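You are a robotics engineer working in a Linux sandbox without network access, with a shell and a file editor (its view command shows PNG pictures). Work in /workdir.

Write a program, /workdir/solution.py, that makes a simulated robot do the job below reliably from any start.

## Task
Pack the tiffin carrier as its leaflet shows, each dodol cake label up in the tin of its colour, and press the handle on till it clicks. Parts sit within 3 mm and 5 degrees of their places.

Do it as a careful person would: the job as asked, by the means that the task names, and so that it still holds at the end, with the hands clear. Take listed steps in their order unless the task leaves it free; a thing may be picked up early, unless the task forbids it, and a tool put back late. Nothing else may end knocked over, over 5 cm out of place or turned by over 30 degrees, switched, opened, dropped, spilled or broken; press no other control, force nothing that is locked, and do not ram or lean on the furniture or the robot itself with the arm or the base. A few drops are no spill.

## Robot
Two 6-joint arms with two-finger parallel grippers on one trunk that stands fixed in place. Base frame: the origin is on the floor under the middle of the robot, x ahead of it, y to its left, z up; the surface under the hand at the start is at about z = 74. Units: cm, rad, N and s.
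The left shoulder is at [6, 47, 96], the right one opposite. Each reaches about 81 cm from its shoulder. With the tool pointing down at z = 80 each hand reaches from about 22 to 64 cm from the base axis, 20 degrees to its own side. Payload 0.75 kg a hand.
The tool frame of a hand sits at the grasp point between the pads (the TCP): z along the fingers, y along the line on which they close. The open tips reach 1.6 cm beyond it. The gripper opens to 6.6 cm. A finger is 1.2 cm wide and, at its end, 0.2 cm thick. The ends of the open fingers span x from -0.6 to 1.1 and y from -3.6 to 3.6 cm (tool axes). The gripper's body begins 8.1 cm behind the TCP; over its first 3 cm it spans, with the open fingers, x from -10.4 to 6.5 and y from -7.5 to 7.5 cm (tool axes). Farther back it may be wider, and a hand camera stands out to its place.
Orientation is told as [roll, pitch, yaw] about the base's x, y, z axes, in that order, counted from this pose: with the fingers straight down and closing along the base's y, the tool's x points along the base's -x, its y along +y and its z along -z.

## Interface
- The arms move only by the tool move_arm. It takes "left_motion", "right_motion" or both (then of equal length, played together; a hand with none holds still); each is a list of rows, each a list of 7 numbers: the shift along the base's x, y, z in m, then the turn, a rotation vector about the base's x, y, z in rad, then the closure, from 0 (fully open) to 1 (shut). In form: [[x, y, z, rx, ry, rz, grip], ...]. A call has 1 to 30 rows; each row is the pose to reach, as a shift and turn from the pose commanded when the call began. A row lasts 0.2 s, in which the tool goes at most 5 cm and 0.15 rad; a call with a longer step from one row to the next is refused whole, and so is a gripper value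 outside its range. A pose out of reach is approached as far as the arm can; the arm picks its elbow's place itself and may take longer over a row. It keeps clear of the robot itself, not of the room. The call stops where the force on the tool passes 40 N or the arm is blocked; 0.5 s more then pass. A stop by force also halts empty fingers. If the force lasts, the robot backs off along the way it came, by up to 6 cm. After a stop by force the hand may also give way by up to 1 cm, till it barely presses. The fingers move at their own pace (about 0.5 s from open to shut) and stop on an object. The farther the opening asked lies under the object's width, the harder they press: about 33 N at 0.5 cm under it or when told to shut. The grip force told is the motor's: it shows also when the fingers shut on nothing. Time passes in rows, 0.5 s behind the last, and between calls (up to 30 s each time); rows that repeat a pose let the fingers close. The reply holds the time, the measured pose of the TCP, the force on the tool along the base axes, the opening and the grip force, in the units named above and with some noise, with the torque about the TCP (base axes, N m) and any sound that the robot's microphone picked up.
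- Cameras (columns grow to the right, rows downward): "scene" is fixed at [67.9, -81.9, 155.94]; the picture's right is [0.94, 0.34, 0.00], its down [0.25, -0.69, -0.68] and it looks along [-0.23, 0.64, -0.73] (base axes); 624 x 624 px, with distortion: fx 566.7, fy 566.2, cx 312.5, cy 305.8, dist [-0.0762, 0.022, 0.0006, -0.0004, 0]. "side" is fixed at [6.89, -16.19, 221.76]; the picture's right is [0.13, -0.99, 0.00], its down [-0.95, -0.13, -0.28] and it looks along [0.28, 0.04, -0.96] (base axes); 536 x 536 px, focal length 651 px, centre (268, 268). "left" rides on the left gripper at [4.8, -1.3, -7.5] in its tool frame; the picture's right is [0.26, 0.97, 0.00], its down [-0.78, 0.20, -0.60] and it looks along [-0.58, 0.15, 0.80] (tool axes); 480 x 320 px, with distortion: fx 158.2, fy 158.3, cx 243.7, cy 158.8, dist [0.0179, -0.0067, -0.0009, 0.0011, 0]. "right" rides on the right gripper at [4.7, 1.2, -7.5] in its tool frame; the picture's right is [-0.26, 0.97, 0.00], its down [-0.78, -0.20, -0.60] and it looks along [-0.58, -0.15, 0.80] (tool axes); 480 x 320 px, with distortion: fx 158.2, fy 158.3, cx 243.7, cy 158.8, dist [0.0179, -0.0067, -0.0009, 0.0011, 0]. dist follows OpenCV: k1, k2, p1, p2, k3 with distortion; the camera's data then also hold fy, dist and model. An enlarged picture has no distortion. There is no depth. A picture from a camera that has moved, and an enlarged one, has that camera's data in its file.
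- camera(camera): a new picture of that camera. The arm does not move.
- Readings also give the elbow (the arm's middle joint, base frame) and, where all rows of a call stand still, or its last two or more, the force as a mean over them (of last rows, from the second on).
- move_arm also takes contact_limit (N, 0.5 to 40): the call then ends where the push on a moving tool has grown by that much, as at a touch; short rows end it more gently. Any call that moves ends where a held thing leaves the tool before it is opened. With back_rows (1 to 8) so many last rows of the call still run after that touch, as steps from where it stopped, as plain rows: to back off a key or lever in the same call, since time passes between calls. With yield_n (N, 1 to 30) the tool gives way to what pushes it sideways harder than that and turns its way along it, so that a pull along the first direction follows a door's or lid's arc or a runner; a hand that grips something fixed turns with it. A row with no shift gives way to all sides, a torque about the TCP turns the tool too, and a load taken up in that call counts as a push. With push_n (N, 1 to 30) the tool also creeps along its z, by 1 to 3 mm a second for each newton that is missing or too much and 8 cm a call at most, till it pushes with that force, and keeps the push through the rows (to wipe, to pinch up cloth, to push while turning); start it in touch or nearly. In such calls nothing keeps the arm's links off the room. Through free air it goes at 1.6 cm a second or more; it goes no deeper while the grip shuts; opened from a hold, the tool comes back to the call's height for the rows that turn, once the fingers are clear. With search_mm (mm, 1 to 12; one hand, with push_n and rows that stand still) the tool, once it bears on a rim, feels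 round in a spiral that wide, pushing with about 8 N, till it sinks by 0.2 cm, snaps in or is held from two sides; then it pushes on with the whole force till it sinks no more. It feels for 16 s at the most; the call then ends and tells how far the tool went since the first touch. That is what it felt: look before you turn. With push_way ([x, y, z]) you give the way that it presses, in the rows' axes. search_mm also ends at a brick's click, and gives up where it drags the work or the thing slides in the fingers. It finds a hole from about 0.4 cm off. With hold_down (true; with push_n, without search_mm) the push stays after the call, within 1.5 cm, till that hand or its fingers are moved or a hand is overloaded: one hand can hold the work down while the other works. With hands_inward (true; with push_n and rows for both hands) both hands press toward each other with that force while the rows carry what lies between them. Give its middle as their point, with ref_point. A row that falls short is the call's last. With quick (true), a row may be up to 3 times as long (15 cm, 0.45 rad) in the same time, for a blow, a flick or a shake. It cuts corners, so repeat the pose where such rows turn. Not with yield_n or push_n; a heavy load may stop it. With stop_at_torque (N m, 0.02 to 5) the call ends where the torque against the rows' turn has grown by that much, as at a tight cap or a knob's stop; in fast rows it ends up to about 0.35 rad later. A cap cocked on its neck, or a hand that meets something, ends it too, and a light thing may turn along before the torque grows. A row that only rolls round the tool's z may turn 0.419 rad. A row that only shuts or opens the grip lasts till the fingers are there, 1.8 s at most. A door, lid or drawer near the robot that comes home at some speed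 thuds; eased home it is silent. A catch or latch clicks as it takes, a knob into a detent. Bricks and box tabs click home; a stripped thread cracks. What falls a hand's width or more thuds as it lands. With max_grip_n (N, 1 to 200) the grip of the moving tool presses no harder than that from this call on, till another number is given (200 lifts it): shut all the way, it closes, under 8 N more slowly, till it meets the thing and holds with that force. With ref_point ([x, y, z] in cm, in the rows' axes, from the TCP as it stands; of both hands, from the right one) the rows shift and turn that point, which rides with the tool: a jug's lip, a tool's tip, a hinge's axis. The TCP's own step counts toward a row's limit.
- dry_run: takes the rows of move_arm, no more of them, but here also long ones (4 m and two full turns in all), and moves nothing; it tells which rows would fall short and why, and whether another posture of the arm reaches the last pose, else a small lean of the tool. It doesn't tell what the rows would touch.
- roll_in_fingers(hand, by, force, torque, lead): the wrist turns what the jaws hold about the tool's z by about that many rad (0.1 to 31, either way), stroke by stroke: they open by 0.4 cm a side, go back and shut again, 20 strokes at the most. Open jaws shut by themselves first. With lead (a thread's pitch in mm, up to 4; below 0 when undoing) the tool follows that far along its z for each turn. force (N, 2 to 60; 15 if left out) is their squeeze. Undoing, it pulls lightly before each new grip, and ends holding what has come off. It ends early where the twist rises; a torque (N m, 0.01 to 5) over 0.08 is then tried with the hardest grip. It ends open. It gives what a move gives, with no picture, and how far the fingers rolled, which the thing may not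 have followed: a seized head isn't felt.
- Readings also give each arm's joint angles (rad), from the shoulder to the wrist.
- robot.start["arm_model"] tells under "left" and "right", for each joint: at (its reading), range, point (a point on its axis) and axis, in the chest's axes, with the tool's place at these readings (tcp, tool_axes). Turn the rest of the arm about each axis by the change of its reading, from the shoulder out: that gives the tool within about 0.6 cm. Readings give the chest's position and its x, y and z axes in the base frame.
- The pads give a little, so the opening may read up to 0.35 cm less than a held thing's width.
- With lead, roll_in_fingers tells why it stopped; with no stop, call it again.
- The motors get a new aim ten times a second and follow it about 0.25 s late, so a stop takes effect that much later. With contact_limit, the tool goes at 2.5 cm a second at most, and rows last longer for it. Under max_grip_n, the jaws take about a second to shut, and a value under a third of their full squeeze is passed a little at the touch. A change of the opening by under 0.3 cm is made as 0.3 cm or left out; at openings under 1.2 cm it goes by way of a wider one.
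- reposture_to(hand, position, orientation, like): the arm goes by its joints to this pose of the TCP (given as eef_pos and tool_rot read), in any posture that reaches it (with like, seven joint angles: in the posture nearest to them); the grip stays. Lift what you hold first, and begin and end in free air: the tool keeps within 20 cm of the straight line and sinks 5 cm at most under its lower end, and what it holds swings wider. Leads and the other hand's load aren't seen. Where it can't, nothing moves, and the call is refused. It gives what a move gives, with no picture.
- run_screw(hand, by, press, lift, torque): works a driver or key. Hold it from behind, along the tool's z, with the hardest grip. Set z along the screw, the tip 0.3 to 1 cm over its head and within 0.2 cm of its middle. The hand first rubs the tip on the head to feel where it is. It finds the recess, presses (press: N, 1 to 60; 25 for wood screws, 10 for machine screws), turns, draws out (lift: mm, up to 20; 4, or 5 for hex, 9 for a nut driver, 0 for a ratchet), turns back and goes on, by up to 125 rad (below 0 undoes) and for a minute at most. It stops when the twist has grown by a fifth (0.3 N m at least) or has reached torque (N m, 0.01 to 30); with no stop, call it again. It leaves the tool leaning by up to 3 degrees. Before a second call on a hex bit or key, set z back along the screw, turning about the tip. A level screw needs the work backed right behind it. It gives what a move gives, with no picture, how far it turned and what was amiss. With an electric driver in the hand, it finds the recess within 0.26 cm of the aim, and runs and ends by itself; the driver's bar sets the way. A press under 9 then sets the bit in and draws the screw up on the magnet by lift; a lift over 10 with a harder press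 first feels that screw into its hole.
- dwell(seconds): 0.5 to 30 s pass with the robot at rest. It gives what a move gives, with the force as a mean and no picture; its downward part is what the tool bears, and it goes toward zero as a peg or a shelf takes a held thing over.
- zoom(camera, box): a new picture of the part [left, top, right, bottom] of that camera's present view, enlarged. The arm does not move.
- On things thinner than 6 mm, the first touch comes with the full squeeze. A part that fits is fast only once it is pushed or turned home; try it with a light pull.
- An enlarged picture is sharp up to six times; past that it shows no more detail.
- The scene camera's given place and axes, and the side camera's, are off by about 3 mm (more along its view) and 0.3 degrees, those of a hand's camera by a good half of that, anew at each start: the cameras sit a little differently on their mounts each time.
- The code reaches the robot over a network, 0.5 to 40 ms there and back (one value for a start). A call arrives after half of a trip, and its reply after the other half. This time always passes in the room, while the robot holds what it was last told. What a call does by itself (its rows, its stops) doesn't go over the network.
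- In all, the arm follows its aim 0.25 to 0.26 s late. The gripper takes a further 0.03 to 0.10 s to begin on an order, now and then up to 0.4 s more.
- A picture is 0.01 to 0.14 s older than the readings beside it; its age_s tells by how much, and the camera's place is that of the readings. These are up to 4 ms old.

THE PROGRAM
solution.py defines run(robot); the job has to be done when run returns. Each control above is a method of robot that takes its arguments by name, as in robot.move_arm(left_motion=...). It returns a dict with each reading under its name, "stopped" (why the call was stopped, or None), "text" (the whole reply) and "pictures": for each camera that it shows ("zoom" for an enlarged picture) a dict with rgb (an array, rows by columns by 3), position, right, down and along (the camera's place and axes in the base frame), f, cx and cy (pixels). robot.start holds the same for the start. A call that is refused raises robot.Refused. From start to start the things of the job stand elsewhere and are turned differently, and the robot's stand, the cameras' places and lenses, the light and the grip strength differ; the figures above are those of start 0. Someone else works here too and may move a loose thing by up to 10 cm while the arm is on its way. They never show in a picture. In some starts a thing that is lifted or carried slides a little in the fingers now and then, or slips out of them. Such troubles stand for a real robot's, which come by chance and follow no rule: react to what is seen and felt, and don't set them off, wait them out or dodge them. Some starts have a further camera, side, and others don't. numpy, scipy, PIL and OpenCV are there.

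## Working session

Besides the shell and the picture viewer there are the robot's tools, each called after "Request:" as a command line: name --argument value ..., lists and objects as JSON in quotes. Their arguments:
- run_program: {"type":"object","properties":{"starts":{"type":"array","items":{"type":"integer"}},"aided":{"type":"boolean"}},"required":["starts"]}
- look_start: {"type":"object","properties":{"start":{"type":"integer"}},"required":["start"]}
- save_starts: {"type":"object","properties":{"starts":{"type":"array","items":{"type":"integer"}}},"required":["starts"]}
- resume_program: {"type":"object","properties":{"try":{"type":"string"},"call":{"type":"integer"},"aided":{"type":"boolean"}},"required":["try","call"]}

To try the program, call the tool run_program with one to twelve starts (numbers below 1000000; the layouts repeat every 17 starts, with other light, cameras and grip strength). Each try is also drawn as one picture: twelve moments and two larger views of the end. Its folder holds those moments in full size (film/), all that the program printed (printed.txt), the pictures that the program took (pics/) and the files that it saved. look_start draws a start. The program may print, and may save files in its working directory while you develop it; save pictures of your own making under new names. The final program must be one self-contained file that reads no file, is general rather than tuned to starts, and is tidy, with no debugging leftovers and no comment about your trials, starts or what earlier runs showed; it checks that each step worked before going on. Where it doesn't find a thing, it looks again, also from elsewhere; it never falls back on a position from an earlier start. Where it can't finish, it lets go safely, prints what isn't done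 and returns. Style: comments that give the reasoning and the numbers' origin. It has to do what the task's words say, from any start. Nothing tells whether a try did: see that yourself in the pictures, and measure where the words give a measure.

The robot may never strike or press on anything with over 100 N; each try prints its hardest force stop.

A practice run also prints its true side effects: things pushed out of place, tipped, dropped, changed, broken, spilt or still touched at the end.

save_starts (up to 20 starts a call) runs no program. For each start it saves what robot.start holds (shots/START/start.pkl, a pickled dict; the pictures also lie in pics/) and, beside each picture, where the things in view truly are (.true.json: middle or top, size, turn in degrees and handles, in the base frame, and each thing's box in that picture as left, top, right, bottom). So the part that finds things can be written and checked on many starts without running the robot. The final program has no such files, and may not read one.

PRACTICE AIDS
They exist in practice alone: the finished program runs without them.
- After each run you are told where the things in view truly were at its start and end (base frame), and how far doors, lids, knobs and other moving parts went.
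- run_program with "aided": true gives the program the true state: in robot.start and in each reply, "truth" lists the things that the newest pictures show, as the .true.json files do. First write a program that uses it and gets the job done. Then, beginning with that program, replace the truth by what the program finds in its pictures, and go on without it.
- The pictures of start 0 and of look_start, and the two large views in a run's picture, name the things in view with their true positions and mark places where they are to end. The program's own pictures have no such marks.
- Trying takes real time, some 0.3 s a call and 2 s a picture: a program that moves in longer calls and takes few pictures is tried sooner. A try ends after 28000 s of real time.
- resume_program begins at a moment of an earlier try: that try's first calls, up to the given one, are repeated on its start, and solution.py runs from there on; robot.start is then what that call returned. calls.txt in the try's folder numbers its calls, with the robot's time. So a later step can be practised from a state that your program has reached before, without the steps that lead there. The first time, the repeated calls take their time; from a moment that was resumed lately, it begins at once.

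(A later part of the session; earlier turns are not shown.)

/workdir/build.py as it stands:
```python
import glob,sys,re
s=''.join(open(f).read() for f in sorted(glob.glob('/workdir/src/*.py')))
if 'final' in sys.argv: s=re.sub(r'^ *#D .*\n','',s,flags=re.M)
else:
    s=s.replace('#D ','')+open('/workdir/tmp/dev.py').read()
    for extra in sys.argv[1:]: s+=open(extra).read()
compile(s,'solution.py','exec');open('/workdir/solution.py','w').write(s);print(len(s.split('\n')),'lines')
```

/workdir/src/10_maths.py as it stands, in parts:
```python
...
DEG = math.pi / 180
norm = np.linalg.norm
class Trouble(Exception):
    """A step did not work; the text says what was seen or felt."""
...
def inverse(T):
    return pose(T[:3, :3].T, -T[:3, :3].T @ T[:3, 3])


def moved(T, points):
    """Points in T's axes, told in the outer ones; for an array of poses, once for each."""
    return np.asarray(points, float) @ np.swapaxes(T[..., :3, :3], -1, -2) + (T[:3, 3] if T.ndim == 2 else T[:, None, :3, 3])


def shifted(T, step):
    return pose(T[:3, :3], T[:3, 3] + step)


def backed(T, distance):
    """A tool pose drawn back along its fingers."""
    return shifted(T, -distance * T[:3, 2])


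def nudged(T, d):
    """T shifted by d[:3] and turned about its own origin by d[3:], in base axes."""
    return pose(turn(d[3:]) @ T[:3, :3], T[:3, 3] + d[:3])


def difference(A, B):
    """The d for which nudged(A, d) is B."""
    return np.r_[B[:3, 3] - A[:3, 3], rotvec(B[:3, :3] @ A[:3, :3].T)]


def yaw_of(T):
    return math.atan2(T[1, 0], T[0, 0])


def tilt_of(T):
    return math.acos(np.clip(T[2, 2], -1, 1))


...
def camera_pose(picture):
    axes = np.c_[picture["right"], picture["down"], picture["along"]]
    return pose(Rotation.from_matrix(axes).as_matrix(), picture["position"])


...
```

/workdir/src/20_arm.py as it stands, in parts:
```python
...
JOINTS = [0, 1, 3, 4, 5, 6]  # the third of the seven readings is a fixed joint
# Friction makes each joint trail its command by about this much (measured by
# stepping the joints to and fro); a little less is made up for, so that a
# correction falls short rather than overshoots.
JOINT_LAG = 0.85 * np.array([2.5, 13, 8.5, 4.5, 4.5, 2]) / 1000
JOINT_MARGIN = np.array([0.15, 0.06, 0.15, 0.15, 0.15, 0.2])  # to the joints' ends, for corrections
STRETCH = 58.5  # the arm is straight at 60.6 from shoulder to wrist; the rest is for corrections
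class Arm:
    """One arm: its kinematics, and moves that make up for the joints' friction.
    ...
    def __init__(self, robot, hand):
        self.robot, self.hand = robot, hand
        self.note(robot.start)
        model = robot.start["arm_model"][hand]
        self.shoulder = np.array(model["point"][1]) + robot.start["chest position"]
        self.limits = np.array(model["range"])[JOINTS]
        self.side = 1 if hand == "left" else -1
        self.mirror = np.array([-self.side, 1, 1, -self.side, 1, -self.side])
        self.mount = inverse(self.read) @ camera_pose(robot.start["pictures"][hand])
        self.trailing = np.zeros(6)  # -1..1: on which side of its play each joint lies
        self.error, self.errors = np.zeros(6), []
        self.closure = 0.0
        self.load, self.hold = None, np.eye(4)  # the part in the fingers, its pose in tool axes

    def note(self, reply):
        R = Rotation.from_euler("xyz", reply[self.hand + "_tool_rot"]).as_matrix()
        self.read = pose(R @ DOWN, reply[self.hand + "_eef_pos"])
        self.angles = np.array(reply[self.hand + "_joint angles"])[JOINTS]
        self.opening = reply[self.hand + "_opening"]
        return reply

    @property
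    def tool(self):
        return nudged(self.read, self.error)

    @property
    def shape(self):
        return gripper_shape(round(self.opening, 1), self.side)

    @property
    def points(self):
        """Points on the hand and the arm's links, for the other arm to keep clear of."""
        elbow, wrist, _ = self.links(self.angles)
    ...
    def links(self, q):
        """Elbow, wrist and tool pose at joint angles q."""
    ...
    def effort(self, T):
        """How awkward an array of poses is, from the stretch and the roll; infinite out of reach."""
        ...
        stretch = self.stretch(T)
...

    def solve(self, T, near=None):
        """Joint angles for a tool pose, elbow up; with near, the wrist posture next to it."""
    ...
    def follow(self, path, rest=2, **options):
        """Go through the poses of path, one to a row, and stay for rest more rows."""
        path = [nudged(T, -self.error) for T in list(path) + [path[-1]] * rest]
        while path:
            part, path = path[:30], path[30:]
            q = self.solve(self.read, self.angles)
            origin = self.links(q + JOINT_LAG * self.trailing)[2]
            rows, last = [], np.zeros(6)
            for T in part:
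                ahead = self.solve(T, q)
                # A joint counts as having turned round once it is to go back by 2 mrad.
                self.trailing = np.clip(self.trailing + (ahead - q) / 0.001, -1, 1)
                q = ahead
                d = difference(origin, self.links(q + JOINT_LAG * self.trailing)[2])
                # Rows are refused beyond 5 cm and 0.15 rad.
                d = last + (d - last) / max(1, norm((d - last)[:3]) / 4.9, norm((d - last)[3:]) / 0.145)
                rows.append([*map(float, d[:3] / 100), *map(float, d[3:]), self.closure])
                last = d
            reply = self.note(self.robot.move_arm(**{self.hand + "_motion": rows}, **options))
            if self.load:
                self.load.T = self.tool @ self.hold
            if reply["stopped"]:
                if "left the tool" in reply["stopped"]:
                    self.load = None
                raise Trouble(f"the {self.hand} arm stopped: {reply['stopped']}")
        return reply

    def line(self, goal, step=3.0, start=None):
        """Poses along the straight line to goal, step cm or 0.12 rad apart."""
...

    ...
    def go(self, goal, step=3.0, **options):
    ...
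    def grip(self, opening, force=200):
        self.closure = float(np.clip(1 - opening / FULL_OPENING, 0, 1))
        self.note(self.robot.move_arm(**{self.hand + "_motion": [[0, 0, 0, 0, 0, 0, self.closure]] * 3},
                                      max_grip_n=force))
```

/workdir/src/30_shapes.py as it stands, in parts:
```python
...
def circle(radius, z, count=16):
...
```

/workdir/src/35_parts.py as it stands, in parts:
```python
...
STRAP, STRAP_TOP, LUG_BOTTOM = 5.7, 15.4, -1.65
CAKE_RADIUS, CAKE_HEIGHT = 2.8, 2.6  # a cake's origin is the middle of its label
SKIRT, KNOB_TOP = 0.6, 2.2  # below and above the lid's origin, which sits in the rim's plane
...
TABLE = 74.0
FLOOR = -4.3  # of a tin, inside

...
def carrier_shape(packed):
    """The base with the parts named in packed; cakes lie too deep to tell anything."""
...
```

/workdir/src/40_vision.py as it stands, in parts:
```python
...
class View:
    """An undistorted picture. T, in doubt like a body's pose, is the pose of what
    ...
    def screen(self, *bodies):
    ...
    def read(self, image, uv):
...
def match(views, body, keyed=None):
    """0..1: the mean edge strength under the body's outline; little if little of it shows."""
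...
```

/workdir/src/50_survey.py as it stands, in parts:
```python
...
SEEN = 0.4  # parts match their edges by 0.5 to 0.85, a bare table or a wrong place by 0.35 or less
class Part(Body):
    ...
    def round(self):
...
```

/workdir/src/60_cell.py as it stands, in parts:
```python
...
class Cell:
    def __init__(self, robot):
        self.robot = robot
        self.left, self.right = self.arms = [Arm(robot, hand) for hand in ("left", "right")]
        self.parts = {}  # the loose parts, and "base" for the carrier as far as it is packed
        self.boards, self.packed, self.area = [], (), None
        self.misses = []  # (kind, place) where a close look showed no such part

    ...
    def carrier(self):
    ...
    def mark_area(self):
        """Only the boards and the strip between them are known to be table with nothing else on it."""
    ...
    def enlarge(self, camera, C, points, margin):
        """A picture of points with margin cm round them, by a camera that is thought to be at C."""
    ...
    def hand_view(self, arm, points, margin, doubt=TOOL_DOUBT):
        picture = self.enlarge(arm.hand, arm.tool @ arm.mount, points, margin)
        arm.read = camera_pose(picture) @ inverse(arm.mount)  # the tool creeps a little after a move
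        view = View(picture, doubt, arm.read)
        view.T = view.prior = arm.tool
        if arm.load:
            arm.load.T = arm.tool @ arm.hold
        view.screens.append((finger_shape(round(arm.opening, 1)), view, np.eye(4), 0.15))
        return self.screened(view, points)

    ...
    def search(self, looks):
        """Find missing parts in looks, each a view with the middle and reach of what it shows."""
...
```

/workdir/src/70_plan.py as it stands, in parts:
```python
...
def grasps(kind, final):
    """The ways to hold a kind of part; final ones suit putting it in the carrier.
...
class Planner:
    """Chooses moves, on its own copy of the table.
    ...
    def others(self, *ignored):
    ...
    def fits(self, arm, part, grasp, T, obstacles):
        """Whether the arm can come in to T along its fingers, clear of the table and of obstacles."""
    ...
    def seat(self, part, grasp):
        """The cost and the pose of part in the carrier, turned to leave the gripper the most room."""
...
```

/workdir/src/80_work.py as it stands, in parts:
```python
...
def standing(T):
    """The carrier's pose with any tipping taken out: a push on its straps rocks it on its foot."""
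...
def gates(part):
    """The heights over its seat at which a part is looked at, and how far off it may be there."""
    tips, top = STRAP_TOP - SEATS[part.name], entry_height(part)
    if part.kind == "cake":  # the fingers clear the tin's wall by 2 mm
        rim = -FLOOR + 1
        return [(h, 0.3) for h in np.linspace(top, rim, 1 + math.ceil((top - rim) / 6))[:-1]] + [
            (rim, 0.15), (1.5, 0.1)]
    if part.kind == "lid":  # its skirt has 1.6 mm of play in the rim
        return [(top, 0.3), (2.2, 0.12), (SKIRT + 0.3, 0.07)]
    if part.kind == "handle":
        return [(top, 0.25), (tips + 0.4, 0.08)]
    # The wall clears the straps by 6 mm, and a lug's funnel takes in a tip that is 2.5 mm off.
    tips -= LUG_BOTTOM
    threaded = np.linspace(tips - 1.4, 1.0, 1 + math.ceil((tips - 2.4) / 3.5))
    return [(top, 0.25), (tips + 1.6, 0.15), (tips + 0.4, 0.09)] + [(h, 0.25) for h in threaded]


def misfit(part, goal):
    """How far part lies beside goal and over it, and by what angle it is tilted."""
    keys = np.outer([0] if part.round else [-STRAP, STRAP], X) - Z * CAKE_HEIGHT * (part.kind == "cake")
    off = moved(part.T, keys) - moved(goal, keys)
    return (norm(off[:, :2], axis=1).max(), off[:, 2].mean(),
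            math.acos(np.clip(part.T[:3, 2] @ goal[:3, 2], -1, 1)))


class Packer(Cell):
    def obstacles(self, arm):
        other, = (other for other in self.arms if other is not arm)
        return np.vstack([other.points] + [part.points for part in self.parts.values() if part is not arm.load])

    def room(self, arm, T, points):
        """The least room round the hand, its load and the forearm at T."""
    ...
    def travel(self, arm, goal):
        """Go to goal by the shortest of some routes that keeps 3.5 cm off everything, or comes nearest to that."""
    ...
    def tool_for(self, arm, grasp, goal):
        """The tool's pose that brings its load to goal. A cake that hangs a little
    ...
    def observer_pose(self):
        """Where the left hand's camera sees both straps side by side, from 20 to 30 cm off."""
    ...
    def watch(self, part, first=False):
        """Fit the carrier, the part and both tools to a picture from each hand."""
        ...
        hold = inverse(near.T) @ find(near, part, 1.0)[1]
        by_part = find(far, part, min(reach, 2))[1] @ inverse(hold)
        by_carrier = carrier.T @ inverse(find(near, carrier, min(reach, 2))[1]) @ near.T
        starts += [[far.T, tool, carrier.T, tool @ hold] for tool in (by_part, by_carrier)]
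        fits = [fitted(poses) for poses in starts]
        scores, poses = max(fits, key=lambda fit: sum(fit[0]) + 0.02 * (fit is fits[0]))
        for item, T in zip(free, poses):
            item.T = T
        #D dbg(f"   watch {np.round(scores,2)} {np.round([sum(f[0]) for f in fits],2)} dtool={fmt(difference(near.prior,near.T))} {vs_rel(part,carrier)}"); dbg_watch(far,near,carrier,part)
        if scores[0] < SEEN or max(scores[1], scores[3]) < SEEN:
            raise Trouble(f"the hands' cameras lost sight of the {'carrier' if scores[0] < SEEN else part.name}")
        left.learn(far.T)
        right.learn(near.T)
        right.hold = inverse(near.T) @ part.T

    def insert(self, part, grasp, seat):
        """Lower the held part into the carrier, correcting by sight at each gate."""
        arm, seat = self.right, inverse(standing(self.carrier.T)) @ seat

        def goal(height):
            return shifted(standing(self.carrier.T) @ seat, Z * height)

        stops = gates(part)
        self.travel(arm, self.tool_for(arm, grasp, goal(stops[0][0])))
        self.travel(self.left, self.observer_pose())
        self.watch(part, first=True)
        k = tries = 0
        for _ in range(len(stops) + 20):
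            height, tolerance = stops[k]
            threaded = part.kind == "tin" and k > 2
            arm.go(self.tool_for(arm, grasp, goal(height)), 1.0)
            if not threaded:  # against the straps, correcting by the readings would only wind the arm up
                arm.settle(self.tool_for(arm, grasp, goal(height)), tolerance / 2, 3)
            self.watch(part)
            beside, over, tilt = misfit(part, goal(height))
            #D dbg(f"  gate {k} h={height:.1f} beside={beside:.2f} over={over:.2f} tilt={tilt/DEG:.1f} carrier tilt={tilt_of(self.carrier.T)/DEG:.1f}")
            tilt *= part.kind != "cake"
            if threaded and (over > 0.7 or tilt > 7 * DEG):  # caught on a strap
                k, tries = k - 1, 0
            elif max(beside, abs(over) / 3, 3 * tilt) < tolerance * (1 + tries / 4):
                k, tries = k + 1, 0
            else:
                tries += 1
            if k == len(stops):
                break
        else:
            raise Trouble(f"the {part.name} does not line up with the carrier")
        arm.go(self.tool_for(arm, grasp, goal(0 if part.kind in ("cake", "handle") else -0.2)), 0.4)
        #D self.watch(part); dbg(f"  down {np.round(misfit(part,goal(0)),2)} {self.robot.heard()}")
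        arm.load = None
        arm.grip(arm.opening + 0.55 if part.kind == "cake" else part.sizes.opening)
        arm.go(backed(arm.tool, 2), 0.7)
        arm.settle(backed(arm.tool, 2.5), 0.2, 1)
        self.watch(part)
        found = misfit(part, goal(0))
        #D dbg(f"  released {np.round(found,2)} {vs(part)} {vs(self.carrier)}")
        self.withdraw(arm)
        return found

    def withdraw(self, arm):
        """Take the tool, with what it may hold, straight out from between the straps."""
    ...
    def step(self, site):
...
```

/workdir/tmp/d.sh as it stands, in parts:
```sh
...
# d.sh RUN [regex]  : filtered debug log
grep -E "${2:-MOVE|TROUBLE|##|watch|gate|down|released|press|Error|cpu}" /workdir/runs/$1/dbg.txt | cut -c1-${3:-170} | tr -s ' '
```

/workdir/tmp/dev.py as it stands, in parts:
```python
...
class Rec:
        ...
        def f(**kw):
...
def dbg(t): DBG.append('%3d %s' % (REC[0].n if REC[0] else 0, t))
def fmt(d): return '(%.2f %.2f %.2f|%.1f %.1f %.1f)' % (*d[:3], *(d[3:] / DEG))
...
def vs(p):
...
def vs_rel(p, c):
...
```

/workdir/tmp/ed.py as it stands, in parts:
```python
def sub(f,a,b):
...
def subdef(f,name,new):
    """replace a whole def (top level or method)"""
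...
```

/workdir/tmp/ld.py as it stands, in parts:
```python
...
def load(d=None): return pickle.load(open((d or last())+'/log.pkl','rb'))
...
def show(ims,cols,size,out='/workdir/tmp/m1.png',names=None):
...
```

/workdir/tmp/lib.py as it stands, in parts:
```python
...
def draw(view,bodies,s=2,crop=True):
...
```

Request:
run_program --starts '[16]' --aided true

```text
start 16: the program ran to its end; ended at 380 s after 182 calls; force stops 0; side effects: none; picture: runs/011_start16/film.png
truly, at the start (base frame, cm): green tiffin tin middle [49.8, -7.9, 83.9], turned -104.0 degrees; green dodol cake middle [33.5, -48.3, 76.1], turned 51.0 degrees; yellow tiffin tin middle [72.1, 29.0, 76.2], turned -158.0 degrees; yellow dodol cake middle [32.6, -17.9, 75.3], turned 146.0 degrees; red tiffin tin middle [35.1, 33.8, 77.0], turned 178.0 degrees; red dodol cake middle [35.7, -33.4, 76.1], turned -38.0 degrees; purple tiffin tin middle [44.3, 8.0, 76.9], turned -168.0 degrees; purple dodol cake middle [54.4, -22.2, 75.8], turned -134.0 degrees; tiffin lid middle [46.8, -40.9, 76.2], turned -90.0 degrees; tiffin handle middle [63.1, -34.8, 75.7], turned -153.0 degrees; tiffin cake board middle [47.3, -36.4, 74.4], turned -90.0 degrees; tiffin tin board middle [45.0, 22.1, 74.4], turned -82.0 degrees
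truly, at the end (base frame, cm): green tiffin tin middle [49.8, -7.9, 83.9], turned -104.0 degrees; green dodol cake middle [33.5, -48.3, 76.1], turned 51.0 degrees; yellow tiffin tin middle [72.1, 29.0, 76.2], turned -158.0 degrees; yellow dodol cake middle [32.6, -17.9, 75.3], turned 146.0 degrees; red tiffin tin middle [35.1, 33.8, 77.0], turned 178.0 degrees; red dodol cake middle [35.7, -33.4, 76.1], turned -38.0 degrees; purple tiffin tin middle [44.3, 8.0, 76.9], turned -168.0 degrees; purple dodol cake middle [54.4, -22.2, 75.8], turned -134.0 degrees; tiffin lid middle [46.8, -40.9, 76.2], turned -90.0 degrees; tiffin handle middle [63.1, -34.8, 75.7], turned -153.0 degrees; tiffin cake board middle [47.3, -36.4, 74.4], turned -90.0 degrees; tiffin leaflet middle [77.9, -4.7, 87.3], turned -90.0 degrees; tiffin tin board middle [45.0, 22.1, 74.4], turned -82.0 degrees
step xy [1.  0.9 0.8] max [1.6 1.5 1.5] z [1.2 0.7 0.6] ang [0.4  0.24 0.34]
ramp4 xy [1.6 1.  1.5] max [2.7 1.8 2.9] z [1.3 0.6 0.7] ang [0.38 0.34 0.4 ]
ramp10 xy [1.5 0.9 1. ] max [2.4 1.5 1.5] z [0.9 0.9 0.8] ang [0.36 0.33 0.29]
ramp4k1 xy [1.1 0.9 1.5] max [1.8 1.2 2.1] z [0.9 1.  1.2] ang [0.33 0.37 0.36]
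ramp4k.6 xy [0.9 0.9 0.7] max [1.3 1.8 1.2] z [2.6 0.9 0.6] ang [0.44 0.33 0.28]
ramp10k1 xy [1.5 1.6 1.4] max [3.  3.1 2.5] z [0.8 0.7 1.2] ang [0.37 0.47 0.34]
```

```bash
cd /workdir && cat > tmp/a3.py <<'E'
exec(open('/workdir/tmp/lib.py').read())
L=[e for e in load(sys.argv[1]) if e[0]!='tag']
class RB: start=L[0][2]
a=Arm(RB,'right');C=a.read.copy();q0=a.solve(a.read,a.angles);c0=q0;D=[]
for i,(n,kw,r) in enumerate(L):
    if n!='move_arm': continue
    row=np.array(kw['right_motion'][-1]);C=nudged(C,np.r_[row[:3]*100,row[3:6]])
    a.note(r);q=a.solve(a.read,a.angles);c=a.solve(C,q)
    if i>2: D.append([(c-c0)*1e3,(q-q0)*1e3,(c-q)*1e3,q*1e3,c*1e3])
    q0,c0=q,c
D=np.array(D);im=np.full((460,1080,3),255,np.uint8)
for j in range(6):
    e=D[:,2,j]-np.median(D[:,2,j]);ox,oy=180*j+90,115
    s=[12,4,5,8,8,8][j]
    for o in(115,345): cv2.line(im,(ox-85,o),(ox+85,o),(200,200,200));cv2.line(im,(ox,o-110),(ox,o+110),(200,200,200))
    for k in range(1,len(D)):
        col=[(255,0,0),(0,160,0),(0,0,255),(0,160,0),(0,160,0),(0,0,255)][k//30]
        cv2.circle(im,(int(ox+s*D[k,1,j].clip(-85/s,85/s)),int(oy-s*e[k])),2,col,-1)   # dq vs final lag
        cv2.circle(im,(int(ox+s*(e[k-1]+D[k,0,j]).clip(-85/s,85/s)),int(345-s*D[k,1,j])),2,col,-1)
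    up,dn=D[:,1,j]>2,D[:,1,j]<-2
    print(j,'scale',s,'up %.1f+-%.1f dn %.1f+-%.1f'%(e[up].mean(),e[up].std(),e[dn].mean(),e[dn].std()))
cv2.imwrite('/workdir/tmp/m1.png',im)
E
python tmp/a3.py runs/011_start16
```

```text
0 scale 12 up 3.1+-1.6 dn -1.9+-1.7
1 scale 4 up 13.5+-2.2 dn -12.4+-2.2
2 scale 5 up 5.2+-3.7 dn -9.7+-3.2
3 scale 8 up 2.8+-2.7 dn -2.0+-2.3
4 scale 8 up 3.0+-3.6 dn -3.1+-3.5
5 scale 8 up 2.1+-3.6 dn -1.3+-3.3
```

View /workdir/tmp/m1.png

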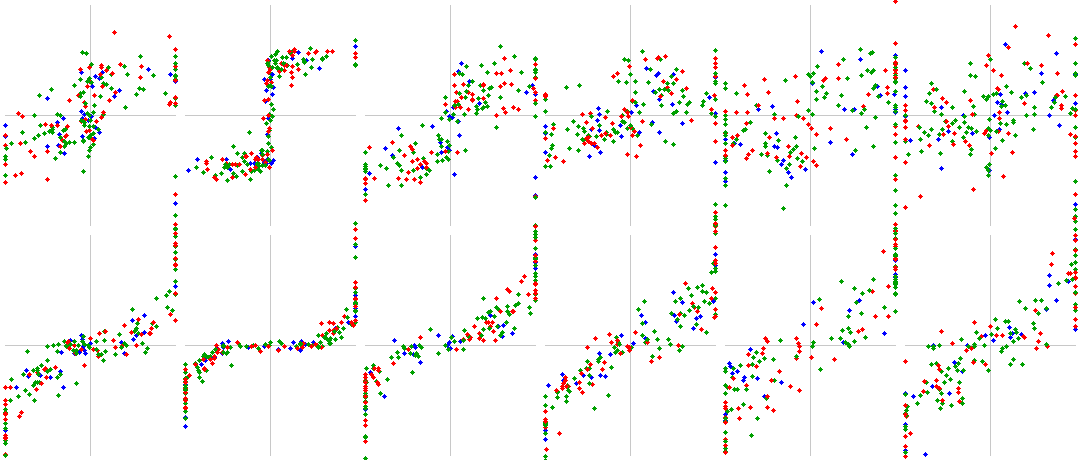

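```bash
cd /workdir && cat > tmp/a4.py <<'E'
exec(open('/workdir/tmp/lib.py').read())
L=[e for e in load(sys.argv[1]) if e[0]!='tag']
class RB: start=L[0][2]
A={h:Arm(RB,h) for h in('left','right')};D={'left':[],'right':[]};prev={}
for i,(n,kw,r) in enumerate(L):
    if n=='move_arm':
        for h,a in A.items():
            a.note(r)
            if h+'_motion' in kw: prev[h]=None
    elif n=='zoom' and kw['camera'] in A:
        h=kw['camera'];a=A[h];T=camera_pose(r['pictures']['zoom'])@inverse(a.mount)
        if h=='right' and prev.get(h) is None: D[h].append(difference(a.read,T))
        if h=='left' and prev.get(h) is not None: D[h].append(difference(prev[h],T))
        prev[h]=T
for h in D:
    d=np.array(D[h]);print(h,len(d),'rms',np.sqrt((d**2).mean(0))*[10,10,10,1e3,1e3,1e3],'max',abs(d).max(0)*[10,10,10,1e3,1e3,1e3])
E
python tmp/a4.py runs/010_start16; tail -4 runs/010_start16/calls.txt; cat > tmp/w.py <<'E'
# w.py RUN call... : draws the watch fits
exec(open('/workdir/tmp/lib.py').read())
L=load('/workdir/runs/'+sys.argv[1]);ims=[];k=-1;Zs=[];packed=();names=[]
for n,kw,r in L:
    if n!='tag': k+=1
    if n=='zoom': Zs.append(r['pictures']['zoom'])
    if n=='tag' and 'packed' in kw: packed=kw['packed']
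    if n=='tag' and kw['name']=='watch' and str(k) in sys.argv[2:]:
        c=Part('base',kw['carrier']);c.shape=carrier_shape(packed);p=Part(kw['pname'],kw['part'])
        for pic,C in((Zs[-2],kw['far']),(Zs[-1],kw['near'])):
            v=View(pic);v.T=C;v.screen(c,p);ims.append(draw(v,[c,p],2));names.append(k)
show(ims,min(4,len(ims)),(330,400) if len(ims)>2 else (500,500),names=names)
E
python tmp/w.py 010_start16 288 306
```

```text
left 28 rms [0.13 0.26 0.69 0.79 0.54 0.21] max [0.31 0.69 1.71 1.7  1.47 0.47]
right 48 rms [1.74 0.59 0.24 1.03 0.95 0.94] max [2.48 1.25 0.51 3.28 2.71 1.84]
303 476.1 s zoom
304 479.8 s move_arm
305 479.8 s zoom
306 479.9 s zoom
```

View /workdir/tmp/m1.png

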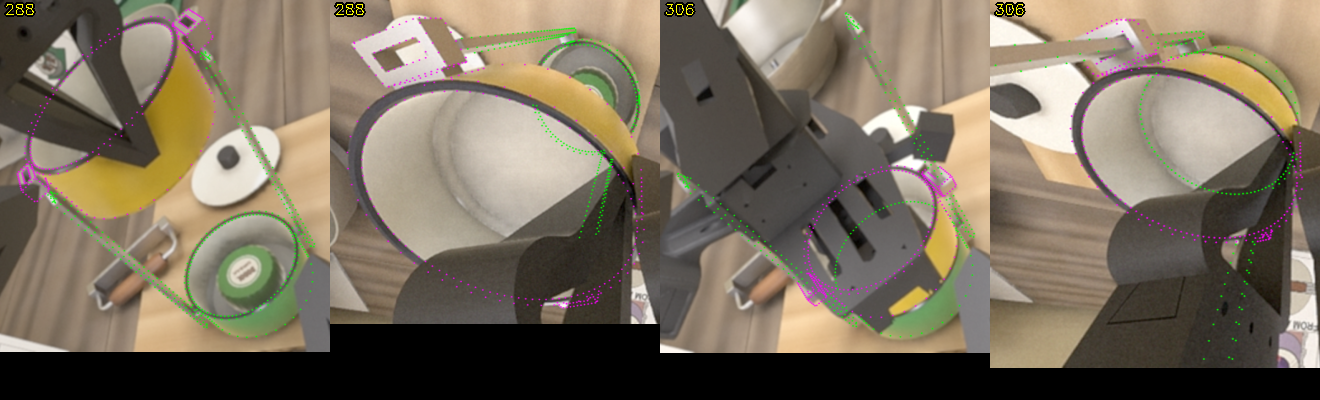

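```bash
cd /workdir && cat > tmp/a4.py <<'E'
exec(open('/workdir/tmp/lib.py').read())
L=[e for e in load(sys.argv[1]) if e[0]!='tag']
class RB: start=L[0][2]
A={h:Arm(RB,h) for h in('left','right')};k=0
for i,(n,kw,r) in enumerate(L):
    if n=='move_arm':
        for h,a in A.items(): a.note(r)
    elif n=='zoom' and kw['camera'] in A:
        h=kw['camera'];a=A[h];T=camera_pose(r['pictures']['zoom'])@inverse(a.mount);k+=1
        if k%5==0 or i<20: print(i,h,(difference(a.read,T)*[10,10,10,1e3,1e3,1e3]).round(1),a.read[:3,3].round(),round(yaw_of(a.read)/DEG),(norm(a.links(a.angles)[2][:3,3]-T[:3,3])*10).round(1),(norm(a.links(a.angles)[2][:3,3]-a.read[:3,3])*10).round(1))
E
python tmp/a4.py runs/010_start16 | tr -s ' '; cat > tmp/st.py <<'E'
def state(run,call):
    """a Cell as at the last survey before call"""
    L=load('/workdir/runs/'+run);k=-1
    class RB: start=L[0][2]
    c=Packer(RB)
    for n,kw,r in L:
        if n!='tag': k+=1
        if k>call: break
        if n=='tag' and kw['name']=='survey': S=kw
    c.boards,c.packed=S['boards'],S['packed'];c.parts={n:Part(n,T) for n,T in S['parts'].items()};c.carrier.shape=carrier_shape(c.packed);c.mark_area();return c
E
cat > tmp/a5.py <<'E'
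exec(open('/workdir/tmp/lib.py').read());exec(open('/workdir/tmp/st.py').read())
c=state('010_start16',236);P=Planner(c);p=P.parts['yellow tin']
for g in grasps('tin',True):
    co,T=P.seat(p,g);A=p.T@g.approach;print(round(co,2),(T@g.held)[:3,3],A[:3,3],c.right.effort(A),P.fits(c.right,p,g,A,P.others(p)))
E
python tmp/a5.py
```

```text
11 right [ 2. 0.2 -0.1 1.1 1.4 -0.5] [ 46. -41. 87.] 30 2.6 1.1
14 right [ 2. 0.1 -0.3 1.2 1.3 -1.4] [ 47. -41. 82.] 30 2.0 0.1
39 right [ 2. -0.2 -0.3 0.5 0.8 -0.9] [ 54. -20. 86.] 0 2.1 0.7
70 right [ 1.2 1.2 -0.2 -1.4 0.7 -0.7] [45. -9. 82.] 96 1.5 0.3
104 right [ 2. 0.2 -0.5 1.5 1.8 0.9] [ 34. -48. 81.] 15 2.5 0.8
119 left [ 0.5 0.4 0.4 2.8 -1. 1. ] [ 39. -16. 100.] -44 1.5 0.9
131 right [ 2.2 -0.5 -0.2 0.8 -0.2 -0.7] [ 49. -30. 88.] -7 2.1 0.2
145 left [ 0.5 0.8 0.3 2.5 -0.8 1. ] [ 39. -16. 100.] -44 1.5 0.6
158 right [ 2. -0.4 -0.2 1.3 -0.1 -1.7] [ 49. -30. 79.] -8 1.7 0.6
175 left [ 0.2 0.6 0.2 2.1 -0.9 1. ] [ 39. -16. 101.] -44 0.8 0.6
188 right [ 2.1 -0.5 -0.2 -0.2 0.7 -0.9] [ 49. -30. 79.] -8 2.0 0.3
212 left [-0. 1. -0.1 2.1 2. -0.7] [66. 34. 85.] 0 1.7 0.9
244 right [ 1.6 -0.6 -0.2 1.7 -1. -1.3] [ 32. -10. 82.] -17 1.9 1.0
261 right [-0.1 -0.8 -0.1 0.1 -0.3 -0.1] [ 46. -26. 101.] -151 0.7 1.1
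275 left [ 0.5 0.2 0.4 1.6 -1.6 0.7] [ 41. -15. 99.] -144 0.8 0.4
288 right [-0.3 -0.6 -0. 0.8 -0.6 -1.2] [ 47. -26. 96.] -152 0.5 1.1
296 left [ 0.8 0.4 0.6 1.9 -2.3 1.5] [ 41. -15. 99.] -144 1.3 0.5
303 right [-0.4 -0.7 -0.1 -1. -0.7 -0.3] [ 47. -26. 84.] -152 0.5 0.5
0.93 [ 45.89 -25.74  82.7 ] [33.6  -0.33 77.9 ] 0.08094289960439915 True
1.16 [ 50.86 -34.09  82.7 ] [33.6  -0.33 77.9 ] 0.04315646660326801 True
0.93 [ 45.89 -25.74  82.7 ] [31.36 -9.79 77.9 ] 0.029095945134193207 True
1.16 [ 50.86 -34.09  82.7 ] [31.36 -9.79 77.9 ] 0.07491878346455047 True
```

```bash
cd /workdir && cat > tmp/e1.py <<'E'
from ed import *
sub(20,'''# Friction makes each joint trail its command by about this much (measured by
# stepping the joints to and fro); a little less is made up for, so that a
# correction falls short rather than overshoots.
JOINT_LAG = 0.85 * np.array([2.5, 13, 8.5, 4.5, 4.5, 2]) / 1000
''','''# Friction makes each joint trail its command. This is that lag, measured by stepping the
# joints to and fro, less its scatter: a correction should fall short rather than overshoot.
JOINT_LAG = np.array([1.5, 11.5, 5.5, 2, 2, 0.5]) / 1000
''')
sub(20,'''        self.robot, self.hand = robot, hand
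''','''        self.robot, self.hand, self.other = robot, hand, None
''')
sub(20,'''        self.opening = reply[self.hand + "_opening"]
        return reply
''','''        self.opening = reply[self.hand + "_opening"]

    def command(self, rows, **options):
        reply = self.robot.move_arm(**{self.hand + "_motion": rows}, **options)
        for arm in (self, self.other):
            arm.note(reply)
        if reply["stopped"] and "left the tool" in reply["stopped"]:
            self.load = None
        if self.load:
            self.load.T = self.tool @ self.hold
        if reply["stopped"]:
            raise Trouble(f"the {self.hand} arm {reply['stopped']}")
        return reply
''')
sub(20,'''            reply = self.note(self.robot.move_arm(**{self.hand + "_motion": rows}, **options))
            if self.load:
                self.load.T = self.tool @ self.hold
            if reply["stopped"]:
                if "left the tool" in reply["stopped"]:
                    self.load = None
                raise Trouble(f"the {self.hand} arm stopped: {reply['stopped']}")
''','''            reply = self.command(rows, **options)
''')
sub(20,'''        self.note(self.robot.move_arm(**{self.hand + "_motion": [[0, 0, 0, 0, 0, 0, self.closure]] * 3},
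                                      max_grip_n=force))
''','''        self.command([[0, 0, 0, 0, 0, 0, self.closure]] * 3, max_grip_n=force)
''')
subdef(20,'settle','''
    def settle(self, goal, within, tries=4):
        """Go to goal and correct till the readings are within so many cm of it.

        Each try ends about 1 mm off, by chance, however small or slow its step.
        """
        for _ in range(tries):
            d = difference(self.tool, goal)
            if max(norm(d[:2]), abs(d[2]) / 2, 5 * norm(d[3:])) < within:
                break
            self.go(goal, 1.5)
''')
sub(60,'''        self.parts = {}  #''','''        self.left.other, self.right.other = self.right, self.left
        self.parts = {}  #''')
sub(60,'''        picture = self.enlarge(arm.hand, arm.tool @ arm.mount, points, margin)
        arm.read = camera_pose(picture) @ inverse(arm.mount)  # the tool creeps a little after a move
        view = View(picture, doubt, arm.read)
        view.T = view.prior = arm.tool
        if arm.load:
            arm.load.T = arm.tool @ arm.hold
''','''        view = View(self.enlarge(arm.hand, arm.tool @ arm.mount, points, margin), doubt, arm.read)
        view.T = view.prior = arm.tool
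''')
sub(35,"FLOOR = -4.3","FLOOR = -4.1")
sub(80,'''        other, = (other for other in self.arms if other is not arm)
        return np.vstack([other.points]''','''        return np.vstack([arm.other.points]''')
sub(80,'''        if scores[0] < SEEN or max(scores[1], scores[3]) < SEEN:
            raise Trouble(f"the hands' cameras lost sight of the {'carrier' if scores[0] < SEEN else part.name}")
''','''        for body, score in ((carrier, max(scores[0], scores[2]) + 0.05), (part, max(scores[1], scores[3]))):
            if score < SEEN:
                raise Trouble(f"the hands' cameras lost sight of the {body.name}")
''')
subdef(80,'misfit','''
def misfit(part, goal):
    """How far part lies beside goal and over it, and by what angle it is tilted."""
    keys = np.outer([0] if part.round else [-STRAP, STRAP], X) - Z * CAKE_HEIGHT * (part.kind == "cake")
    off = moved(part.T, keys) - moved(goal, keys)
    return (norm(off[:, :2], axis=1).max(), off[:, 2].mean(),
            math.acos(np.clip(part.T[:3, 2] @ goal[:3, 2], -1, 1)))


def offness(part, goal):
    """One measure of a held part's misfit, in cm; its height and tilt matter less than its place."""
    beside, over, tilt = misfit(part, goal)
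    return beside if part.kind == "cake" and abs(over) < 0.6 else max(beside, abs(over) / 3, 3 * tilt)
''')
subdef(80,'insert','''
    def insert(self, part, grasp, seat):
        """Lower the held part into the carrier, correcting by sight at each gate."""
        arm, seat = self.right, inverse(standing(self.carrier.T)) @ seat

        def goal(height):
            return shifted(standing(self.carrier.T) @ seat, Z * height)

        stops = gates(part)
        self.travel(arm, self.tool_for(arm, grasp, goal(stops[0][0])))
        self.travel(self.left, self.observer_pose())
        self.watch(part, first=True)
        k = tries = 0
        for _ in range(len(stops) + 20):
            height, tolerance = stops[k]
            threaded = part.kind == "tin" and k > 2
            for _ in range(1 if threaded else 8):  # against the straps, correcting would only wind the arm up
                arm.go(self.tool_for(arm, grasp, goal(height)), 1.0)
                if offness(part, goal(height)) < 0.7 * tolerance:
                    break
            self.watch(part)
            beside, over, tilt = misfit(part, goal(height))
            #D dbg(f"  gate {k} h={height:.1f} n={_+1} {beside:.2f} {over:.2f} t{tilt/DEG:.1f} c{tilt_of(self.carrier.T)/DEG:.1f}")
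            if threaded and (over > 0.7 or tilt > 7 * DEG):  # caught on a strap
                k, tries = k - 1, 0
            elif offness(part, goal(height)) < tolerance * (1 + tries / 4):
                k, tries = k + 1, 0
            else:
                tries += 1
            if k == len(stops):
                break
        else:
            raise Trouble(f"the {part.name} does not line up with the carrier")
        arm.go(self.tool_for(arm, grasp, goal(0 if part.kind in ("cake", "handle") else -0.2)), 0.4)
        #D dbg(f"  down {np.round(misfit(part,goal(0)),2)}")
        arm.load, part.T = None, goal(0)
        arm.grip(arm.opening + 0.55 if part.kind == "cake" else part.sizes.opening)
        arm.go(backed(arm.tool, 2), 0.7)
        self.withdraw(arm)
        self.watch(part)
        found = misfit(part, goal(0))
        #D dbg(f"  released {np.round(found,2)} {vs(part)} {vs(self.carrier)}")
        return found
''')
sub(80,"(rim, 0.15), (1.5, 0.1)]","(rim, 0.16), (1.0, 0.14)]")
sub(80,"(2.2, 0.12), (SKIRT + 0.3, 0.07)]","(2.2, 0.16), (SKIRT + 0.3, 0.1)]")
sub(80,"(tips + 0.4, 0.08)]","(tips + 0.4, 0.11)]")
sub(80,"(tips + 1.6, 0.15), (tips + 0.4, 0.09)] + [(h, 0.25)","(tips + 1.6, 0.2), (tips + 0.4, 0.12)] + [(h, 0.3)")
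sub(80,'''f"   watch {np.round(scores,2)} {np.round([sum(f[0]) for f in fits],2)} dtool={fmt(difference(near.prior,near.T))} {vs_rel(part,carrier)}"''','''f"   watch {np.round(100*np.array(scores)).astype(int)} {np.argmax([sum(f[0]) for f in fits])} dt={norm(difference(near.prior,near.T)[:3]):.2f} {vs_rel(part,carrier)}"''')
E
cd tmp && python e1.py && cd .. && python build.py && cat > tmp/s.py <<'E'
# s.py RUNPREFIX : compact summary of the debug logs
import sys,glob,re
for d in sorted(glob.glob(f'/workdir/runs/{sys.argv[1]}*')):
    out=[];W=[];G=[]
    for l in open(d+'/dbg.txt'):
        l=re.sub(r' +',' ',l.strip());t=l.split(' ')
        if len(t)<2: continue
        if t[1]=='MOVE':
            m=re.match(r'(\d+) MOVE (.*) (\w)\w+ final=(\w)\w+ lean=(\d+)',l);nm=m[2];nm=''.join(w[0] for w in nm.split()) if ' ' in nm else nm
            out.append(f"{m[1]}:{nm.upper() if m[4]=='T' else nm+'/'+m[3]+m[5]}");W=[];G=[]
        elif t[1]=='watch':
            m=re.search(r'rel\[(\S+) (\S+) (\S+)',l)
            if m: W.append((float(m[1])**2+float(m[2])**2)**.5)
        elif t[1]=='gate': G.append(t[2])
        elif t[1]=='released': out.append('<%s w%d %s>'%(''.join(G),10*max(W or [0])+.5,' '.join('%d'%round(float(x)*k) for x,k in zip(re.findall(r'-?[\d.]+',l)[1:4],(10,10,57)))))
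        elif t[1] in('TROUBLE','press','##','NOTE') or 'Error' in l: out.append('\n  '+l[:150]+'\n  ')
        elif t[1]=='cpu': out.append(l)
    print(d.split('start')[-1],'|',re.sub(r'\n  \s*\n','\n',' '.join(out)))
E
```

```text
1897 lines
```

Request:
run_program --starts '[0,16,11]' --aided true

```text
start 0: the program ran to its end; ended at 1148 s after 669 calls; force stops 0; side effects: none; picture: runs/012_start0/film.png
truly, at the start (base frame, cm): green tiffin tin middle [49.0, -6.4, 83.9], turned -102.0 degrees; green dodol cake middle [34.4, -56.9, 75.3], turned -117.0 degrees; yellow tiffin tin middle [58.6, 31.9, 77.0], turned 132.0 degrees; yellow dodol cake middle [34.8, -6.7, 75.3], turned -144.0 degrees; red tiffin tin middle [58.4, 15.0, 77.0], turned 107.0 degrees; red dodol cake middle [30.1, -36.4, 75.8], turned -3.0 degrees; purple tiffin tin middle [38.8, 7.4, 76.8], turned 2.0 degrees; purple dodol cake middle [50.2, -24.6, 76.1], turned -99.0 degrees; tiffin lid middle [45.3, -49.2, 76.0], turned -179.0 degrees; tiffin handle middle [35.4, -18.3, 75.0], turned -2.0 degrees; tiffin tin board middle [44.4, 22.4, 74.4], turned -91.0 degrees; tiffin cake board middle [46.5, -35.7, 74.4], turned -92.0 degrees
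truly, at the end (base frame, cm): green tiffin tin middle [48.1, -30.3, 84.7], turned -155.0 degrees; green dodol cake middle [48.1, -30.3, 76.5], turned -119.0 degrees; yellow tiffin tin middle [48.1, -30.3, 81.0], turned 25.0 degrees; yellow dodol cake middle [48.0, -30.4, 80.5], turned 135.0 degrees; red tiffin tin middle [48.0, -30.3, 85.0], turned 25.0 degrees; red dodol cake middle [47.9, -30.3, 84.5], turned -53.0 degrees; purple tiffin tin middle [48.1, -30.2, 89.0], turned 25.0 degrees; purple dodol cake middle [48.1, -30.3, 88.5], turned -146.0 degrees; tiffin lid middle [48.1, -30.1, 92.0], turned 170.0 degrees; tiffin handle middle [48.1, -30.3, 95.9], turned -155.0 degrees
Packed the green cake.
Packed the yellow tin.
Packed the yellow cake.
the left arm stopped in row 6 (left hand): the held thing left the tool; the commanded pose is now the measured one
Packed the red tin.
the right hand's camera does not show the red cake where it was
The red cake lies 5.8 mm beside and -2.9 mm over its place.
Packed the red cake.
Packed the purple tin.
Packed the purple cake.
Packed the lid.
Packed the handle.

start 16: the program ran to its end; ended at 243 s after 127 calls; force stops 0; side effects: tiffin cake3 is still touched; picture: runs/012_start16/film.png
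truly, at the start (base frame, cm): green tiffin tin middle [49.8, -7.9, 83.9], turned -104.0 degrees; green dodol cake middle [33.5, -48.3, 76.1], turned 51.0 degrees; yellow tiffin tin middle [72.1, 29.0, 76.2], turned -158.0 degrees; yellow dodol cake middle [32.6, -17.9, 75.3], turned 146.0 degrees; red tiffin tin middle [35.1, 33.8, 77.0], turned 178.0 degrees; red dodol cake middle [35.7, -33.4, 76.1], turned -38.0 degrees; purple tiffin tin middle [44.3, 8.0, 76.9], turned -168.0 degrees; purple dodol cake middle [54.4, -22.2, 75.8], turned -134.0 degrees; tiffin lid middle [46.8, -40.9, 76.2], turned -90.0 degrees; tiffin handle middle [63.1, -34.8, 75.7], turned -153.0 degrees; tiffin cake board middle [47.3, -36.4, 74.4], turned -90.0 degrees; tiffin tin board middle [45.0, 22.1, 74.4], turned -82.0 degrees
truly, at the end (base frame, cm): green tiffin tin middle [49.8, -7.9, 83.9], turned -104.0 degrees; green dodol cake middle [33.5, -48.3, 76.1], turned 51.0 degrees; yellow tiffin tin middle [72.1, 29.0, 76.2], turned -158.0 degrees; yellow dodol cake middle [32.6, -17.9, 75.3], turned 146.0 degrees; red tiffin tin middle [35.1, 33.8, 77.0], turned 178.0 degrees; red dodol cake middle [35.7, -33.4, 76.1], turned -38.0 degrees; purple tiffin tin middle [44.3, 8.0, 76.9], turned -168.0 degrees; purple dodol cake middle [54.3, -22.2, 78.6], turned -134.0 degrees; tiffin lid middle [51.8, -45.2, 76.2], turned -135.0 degrees; tiffin handle middle [63.1, -34.8, 75.7], turned -153.0 degrees; tiffin cake board middle [47.3, -36.4, 74.4], turned -90.0 degrees; tiffin leaflet middle [77.9, -4.7, 87.3], turned -90.0 degrees
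the right arm has no clear way
the right arm has no clear way
the right arm has no clear way
the right arm has no clear way

start 11: the program ran to its end; ended at 1183 s after 683 calls; force stops 0; side effects: none; picture: runs/012_start11/film.png
truly, at the start (base frame, cm): green tiffin tin middle [47.2, 0.2, 83.9], turned -82.0 degrees; green dodol cake middle [37.9, -38.0, 76.1], turned -122.0 degrees; yellow tiffin tin middle [46.2, 39.3, 77.0], turned 112.0 degrees; yellow dodol cake middle [29.5, -8.4, 75.3], turned -10.0 degrees; red tiffin tin middle [28.3, 28.6, 77.0], turned -101.0 degrees; red dodol cake middle [41.3, -46.7, 76.1], turned -57.0 degrees; purple tiffin tin middle [53.4, 20.7, 77.0], turned 26.0 degrees; purple dodol cake middle [45.5, -23.3, 76.1], turned 7.0 degrees; tiffin lid middle [59.1, -37.3, 76.0], turned -31.0 degrees; tiffin handle middle [55.6, -23.5, 75.7], turned -24.0 degrees; tiffin tin board middle [39.7, 29.0, 74.4], turned -87.0 degrees; tiffin cake board middle [42.2, -34.4, 74.4], turned -84.0 degrees
truly, at the end (base frame, cm): green tiffin tin middle [42.5, -15.0, 83.9], turned -130.0 degrees; green dodol cake middle [42.4, -14.9, 75.7], turned -155.0 degrees; yellow tiffin tin middle [42.5, -15.1, 80.2], turned 49.0 degrees; yellow dodol cake middle [42.5, -15.2, 79.7], turned -68.0 degrees; red tiffin tin middle [42.5, -15.1, 84.2], turned -130.0 degrees; red dodol cake middle [42.8, -15.0, 83.7], turned -65.0 degrees; purple tiffin tin middle [42.5, -15.1, 88.2], turned 50.0 degrees; purple dodol cake middle [42.2, -15.1, 87.7], turned 8.0 degrees; tiffin lid middle [42.5, -15.2, 91.2], turned -59.0 degrees; tiffin handle middle [42.5, -15.0, 95.1], turned -129.0 degrees; tiffin tin board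 middle [39.7, 29.0, 74.4], turned -87.0 degrees
Packed the green cake.
Packed the yellow tin.
Packed the yellow cake.
Packed the red tin.
Packed the red cake.
Packed the purple tin.
The purple cake lies 3.5 mm beside and 0.7 mm over its place.
Packed the purple cake.
the right arm stopped in row 5 (right hand): the held thing left the tool; the commanded pose is now the measured one
Packed the lid.
Packed the handle.
```

```bash
cd /workdir; python tmp/s.py 012
```

```text
0 | 6:pc/r0 32:base/r0 57:GC <0012334 w2 1 -1 2> 117:yt/l27 142:YT <0012234567 w2 0 0 1> 208:YC <01234 w3 2 1 1> 257:rt/l27 
  269 ## stopped in row 6 (left hand): the held thing left the tool; the commanded pose is now the measured one
  269 TROUBLE the left arm stopped in row 6 (left hand): the held thing left the tool; the commanded pose is now the measured one
   277:rt/l14 
  291 ## left hand out of reach, approached as far as the arm can: row 20 (row 20: joint 6 at its end (1 is at the shoulder); short by 0.6 cm and 0.14 r
   305:RT <012345 w2 1 0 1> 355:rc/r2 380:RC 
  386 TROUBLE the right hand's camera does not show the red cake where it was
   392:RC <01233 w5 6 -3 2> 443:PT <001234 w1 2 1 1> 493:PC <00112 w2 1 1 2> 542:LID <00122 w7 1 0 0> 595:HANDLE <011 w2 0 1 0> 
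  643 ## right hand out of reach, approached as far as the arm can: row 7 (row 7: joint 5 at its end (1 is at the shoulder); short by 0.2 cm and 0.07 ra
  657 press 10 3 f=[3.6, 0.4, 11.8] z=97.66 rel=[-0.02 -0.1 14.3 ]
  658 ## heard: snap
  660 press 20 1 f=[2.4, 1.3, 22.6] z=97.26 rel=[-0.11 -0.11 14.35]
  663 press 30 0 f=[3.1, 0.7, 33.3] z=95.47 rel=[-0.02 -0.04 14.26]
   669 cpu 233
11 | 6:pc/r0 30:base/r10 56:GC <001234 w4 1 1 2> 112:yt/l0 137:YT <011234567 w1 1 0 1> 201:YC <01234 w2 2 0 1> 254:rt/l0 
  266 ## left hand out of reach, approached as far as the arm can: row 7 (row 7: the arm would meet the robot's body; short by 0.6 cm and 0.017 rad)
   279:RT <00122345 w1 1 0 1> 335:RC <01233 w1 2 0 2> 386:pt/l0 413:PT <001234 w1 1 0 0> 469:PC <012 w1 4 1 1> 512:lid/r7 541:LID 
  555 ## stopped in row 5 (right hand): the held thing left the tool; the commanded pose is now the measured one
  555 TROUBLE the right arm stopped in row 5 (right hand): the held thing left the tool; the commanded pose is now the measured one
   563:LID <0012 w3 1 0 0> 609:HANDLE <01111 w2 1 1 0> 
  669 press 10 2 f=[2.3, 2.6, 11.4] z=97.16 rel=[ 0.12 0.07 14.32]
  670 ## heard: snap
  672 press 20 1 f=[-2.1, -0.3, 19.6] z=96.29 rel=[ 0.08 0.06 14.23]
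  675 press 30 0 f=[0.1, 0.8, 31.8] z=94.59 rel=[ 0.04 0. 14.36]
   683 cpu 236
16 | 6:lid/r0 32:pc/r11 
  45 TROUBLE the right arm has no clear way
  46 ## right hand out of reach, approached as far as the arm can: row 13 (row 13: the arm is stretched; short by 1.4 cm and 0.0 rad)
  53 ## right hand out of reach, approached as far as the arm can: row 11 (row 11: the arm is stretched; short by 1.4 cm and 0.0 rad)
   59:pc/r11 
  73 TROUBLE the right arm has no clear way
  74 ## right hand out of reach, approached as far as the arm can: row 13 (row 13: the arm is stretched; short by 1.5 cm and 0.0 rad)
  81 ## right hand out of reach, approached as far as the arm can: row 11 (row 11: the arm is stretched; short by 1.4 cm and 0.0 rad)
   87:pc/r10 
  100 TROUBLE the right arm has no clear way
  101 ## right hand out of reach, approached as far as the arm can: row 13 (row 13: the arm is stretched; short by 1.4 cm and 0.0 rad)
  108 ## right hand out of reach, approached as far as the arm can: row 10 (row 10: the arm is stretched; short by 0.7 cm and 0.0 rad)
   114:pc/r11 
  127 TROUBLE the right arm has no clear way
   127 cpu 39
```

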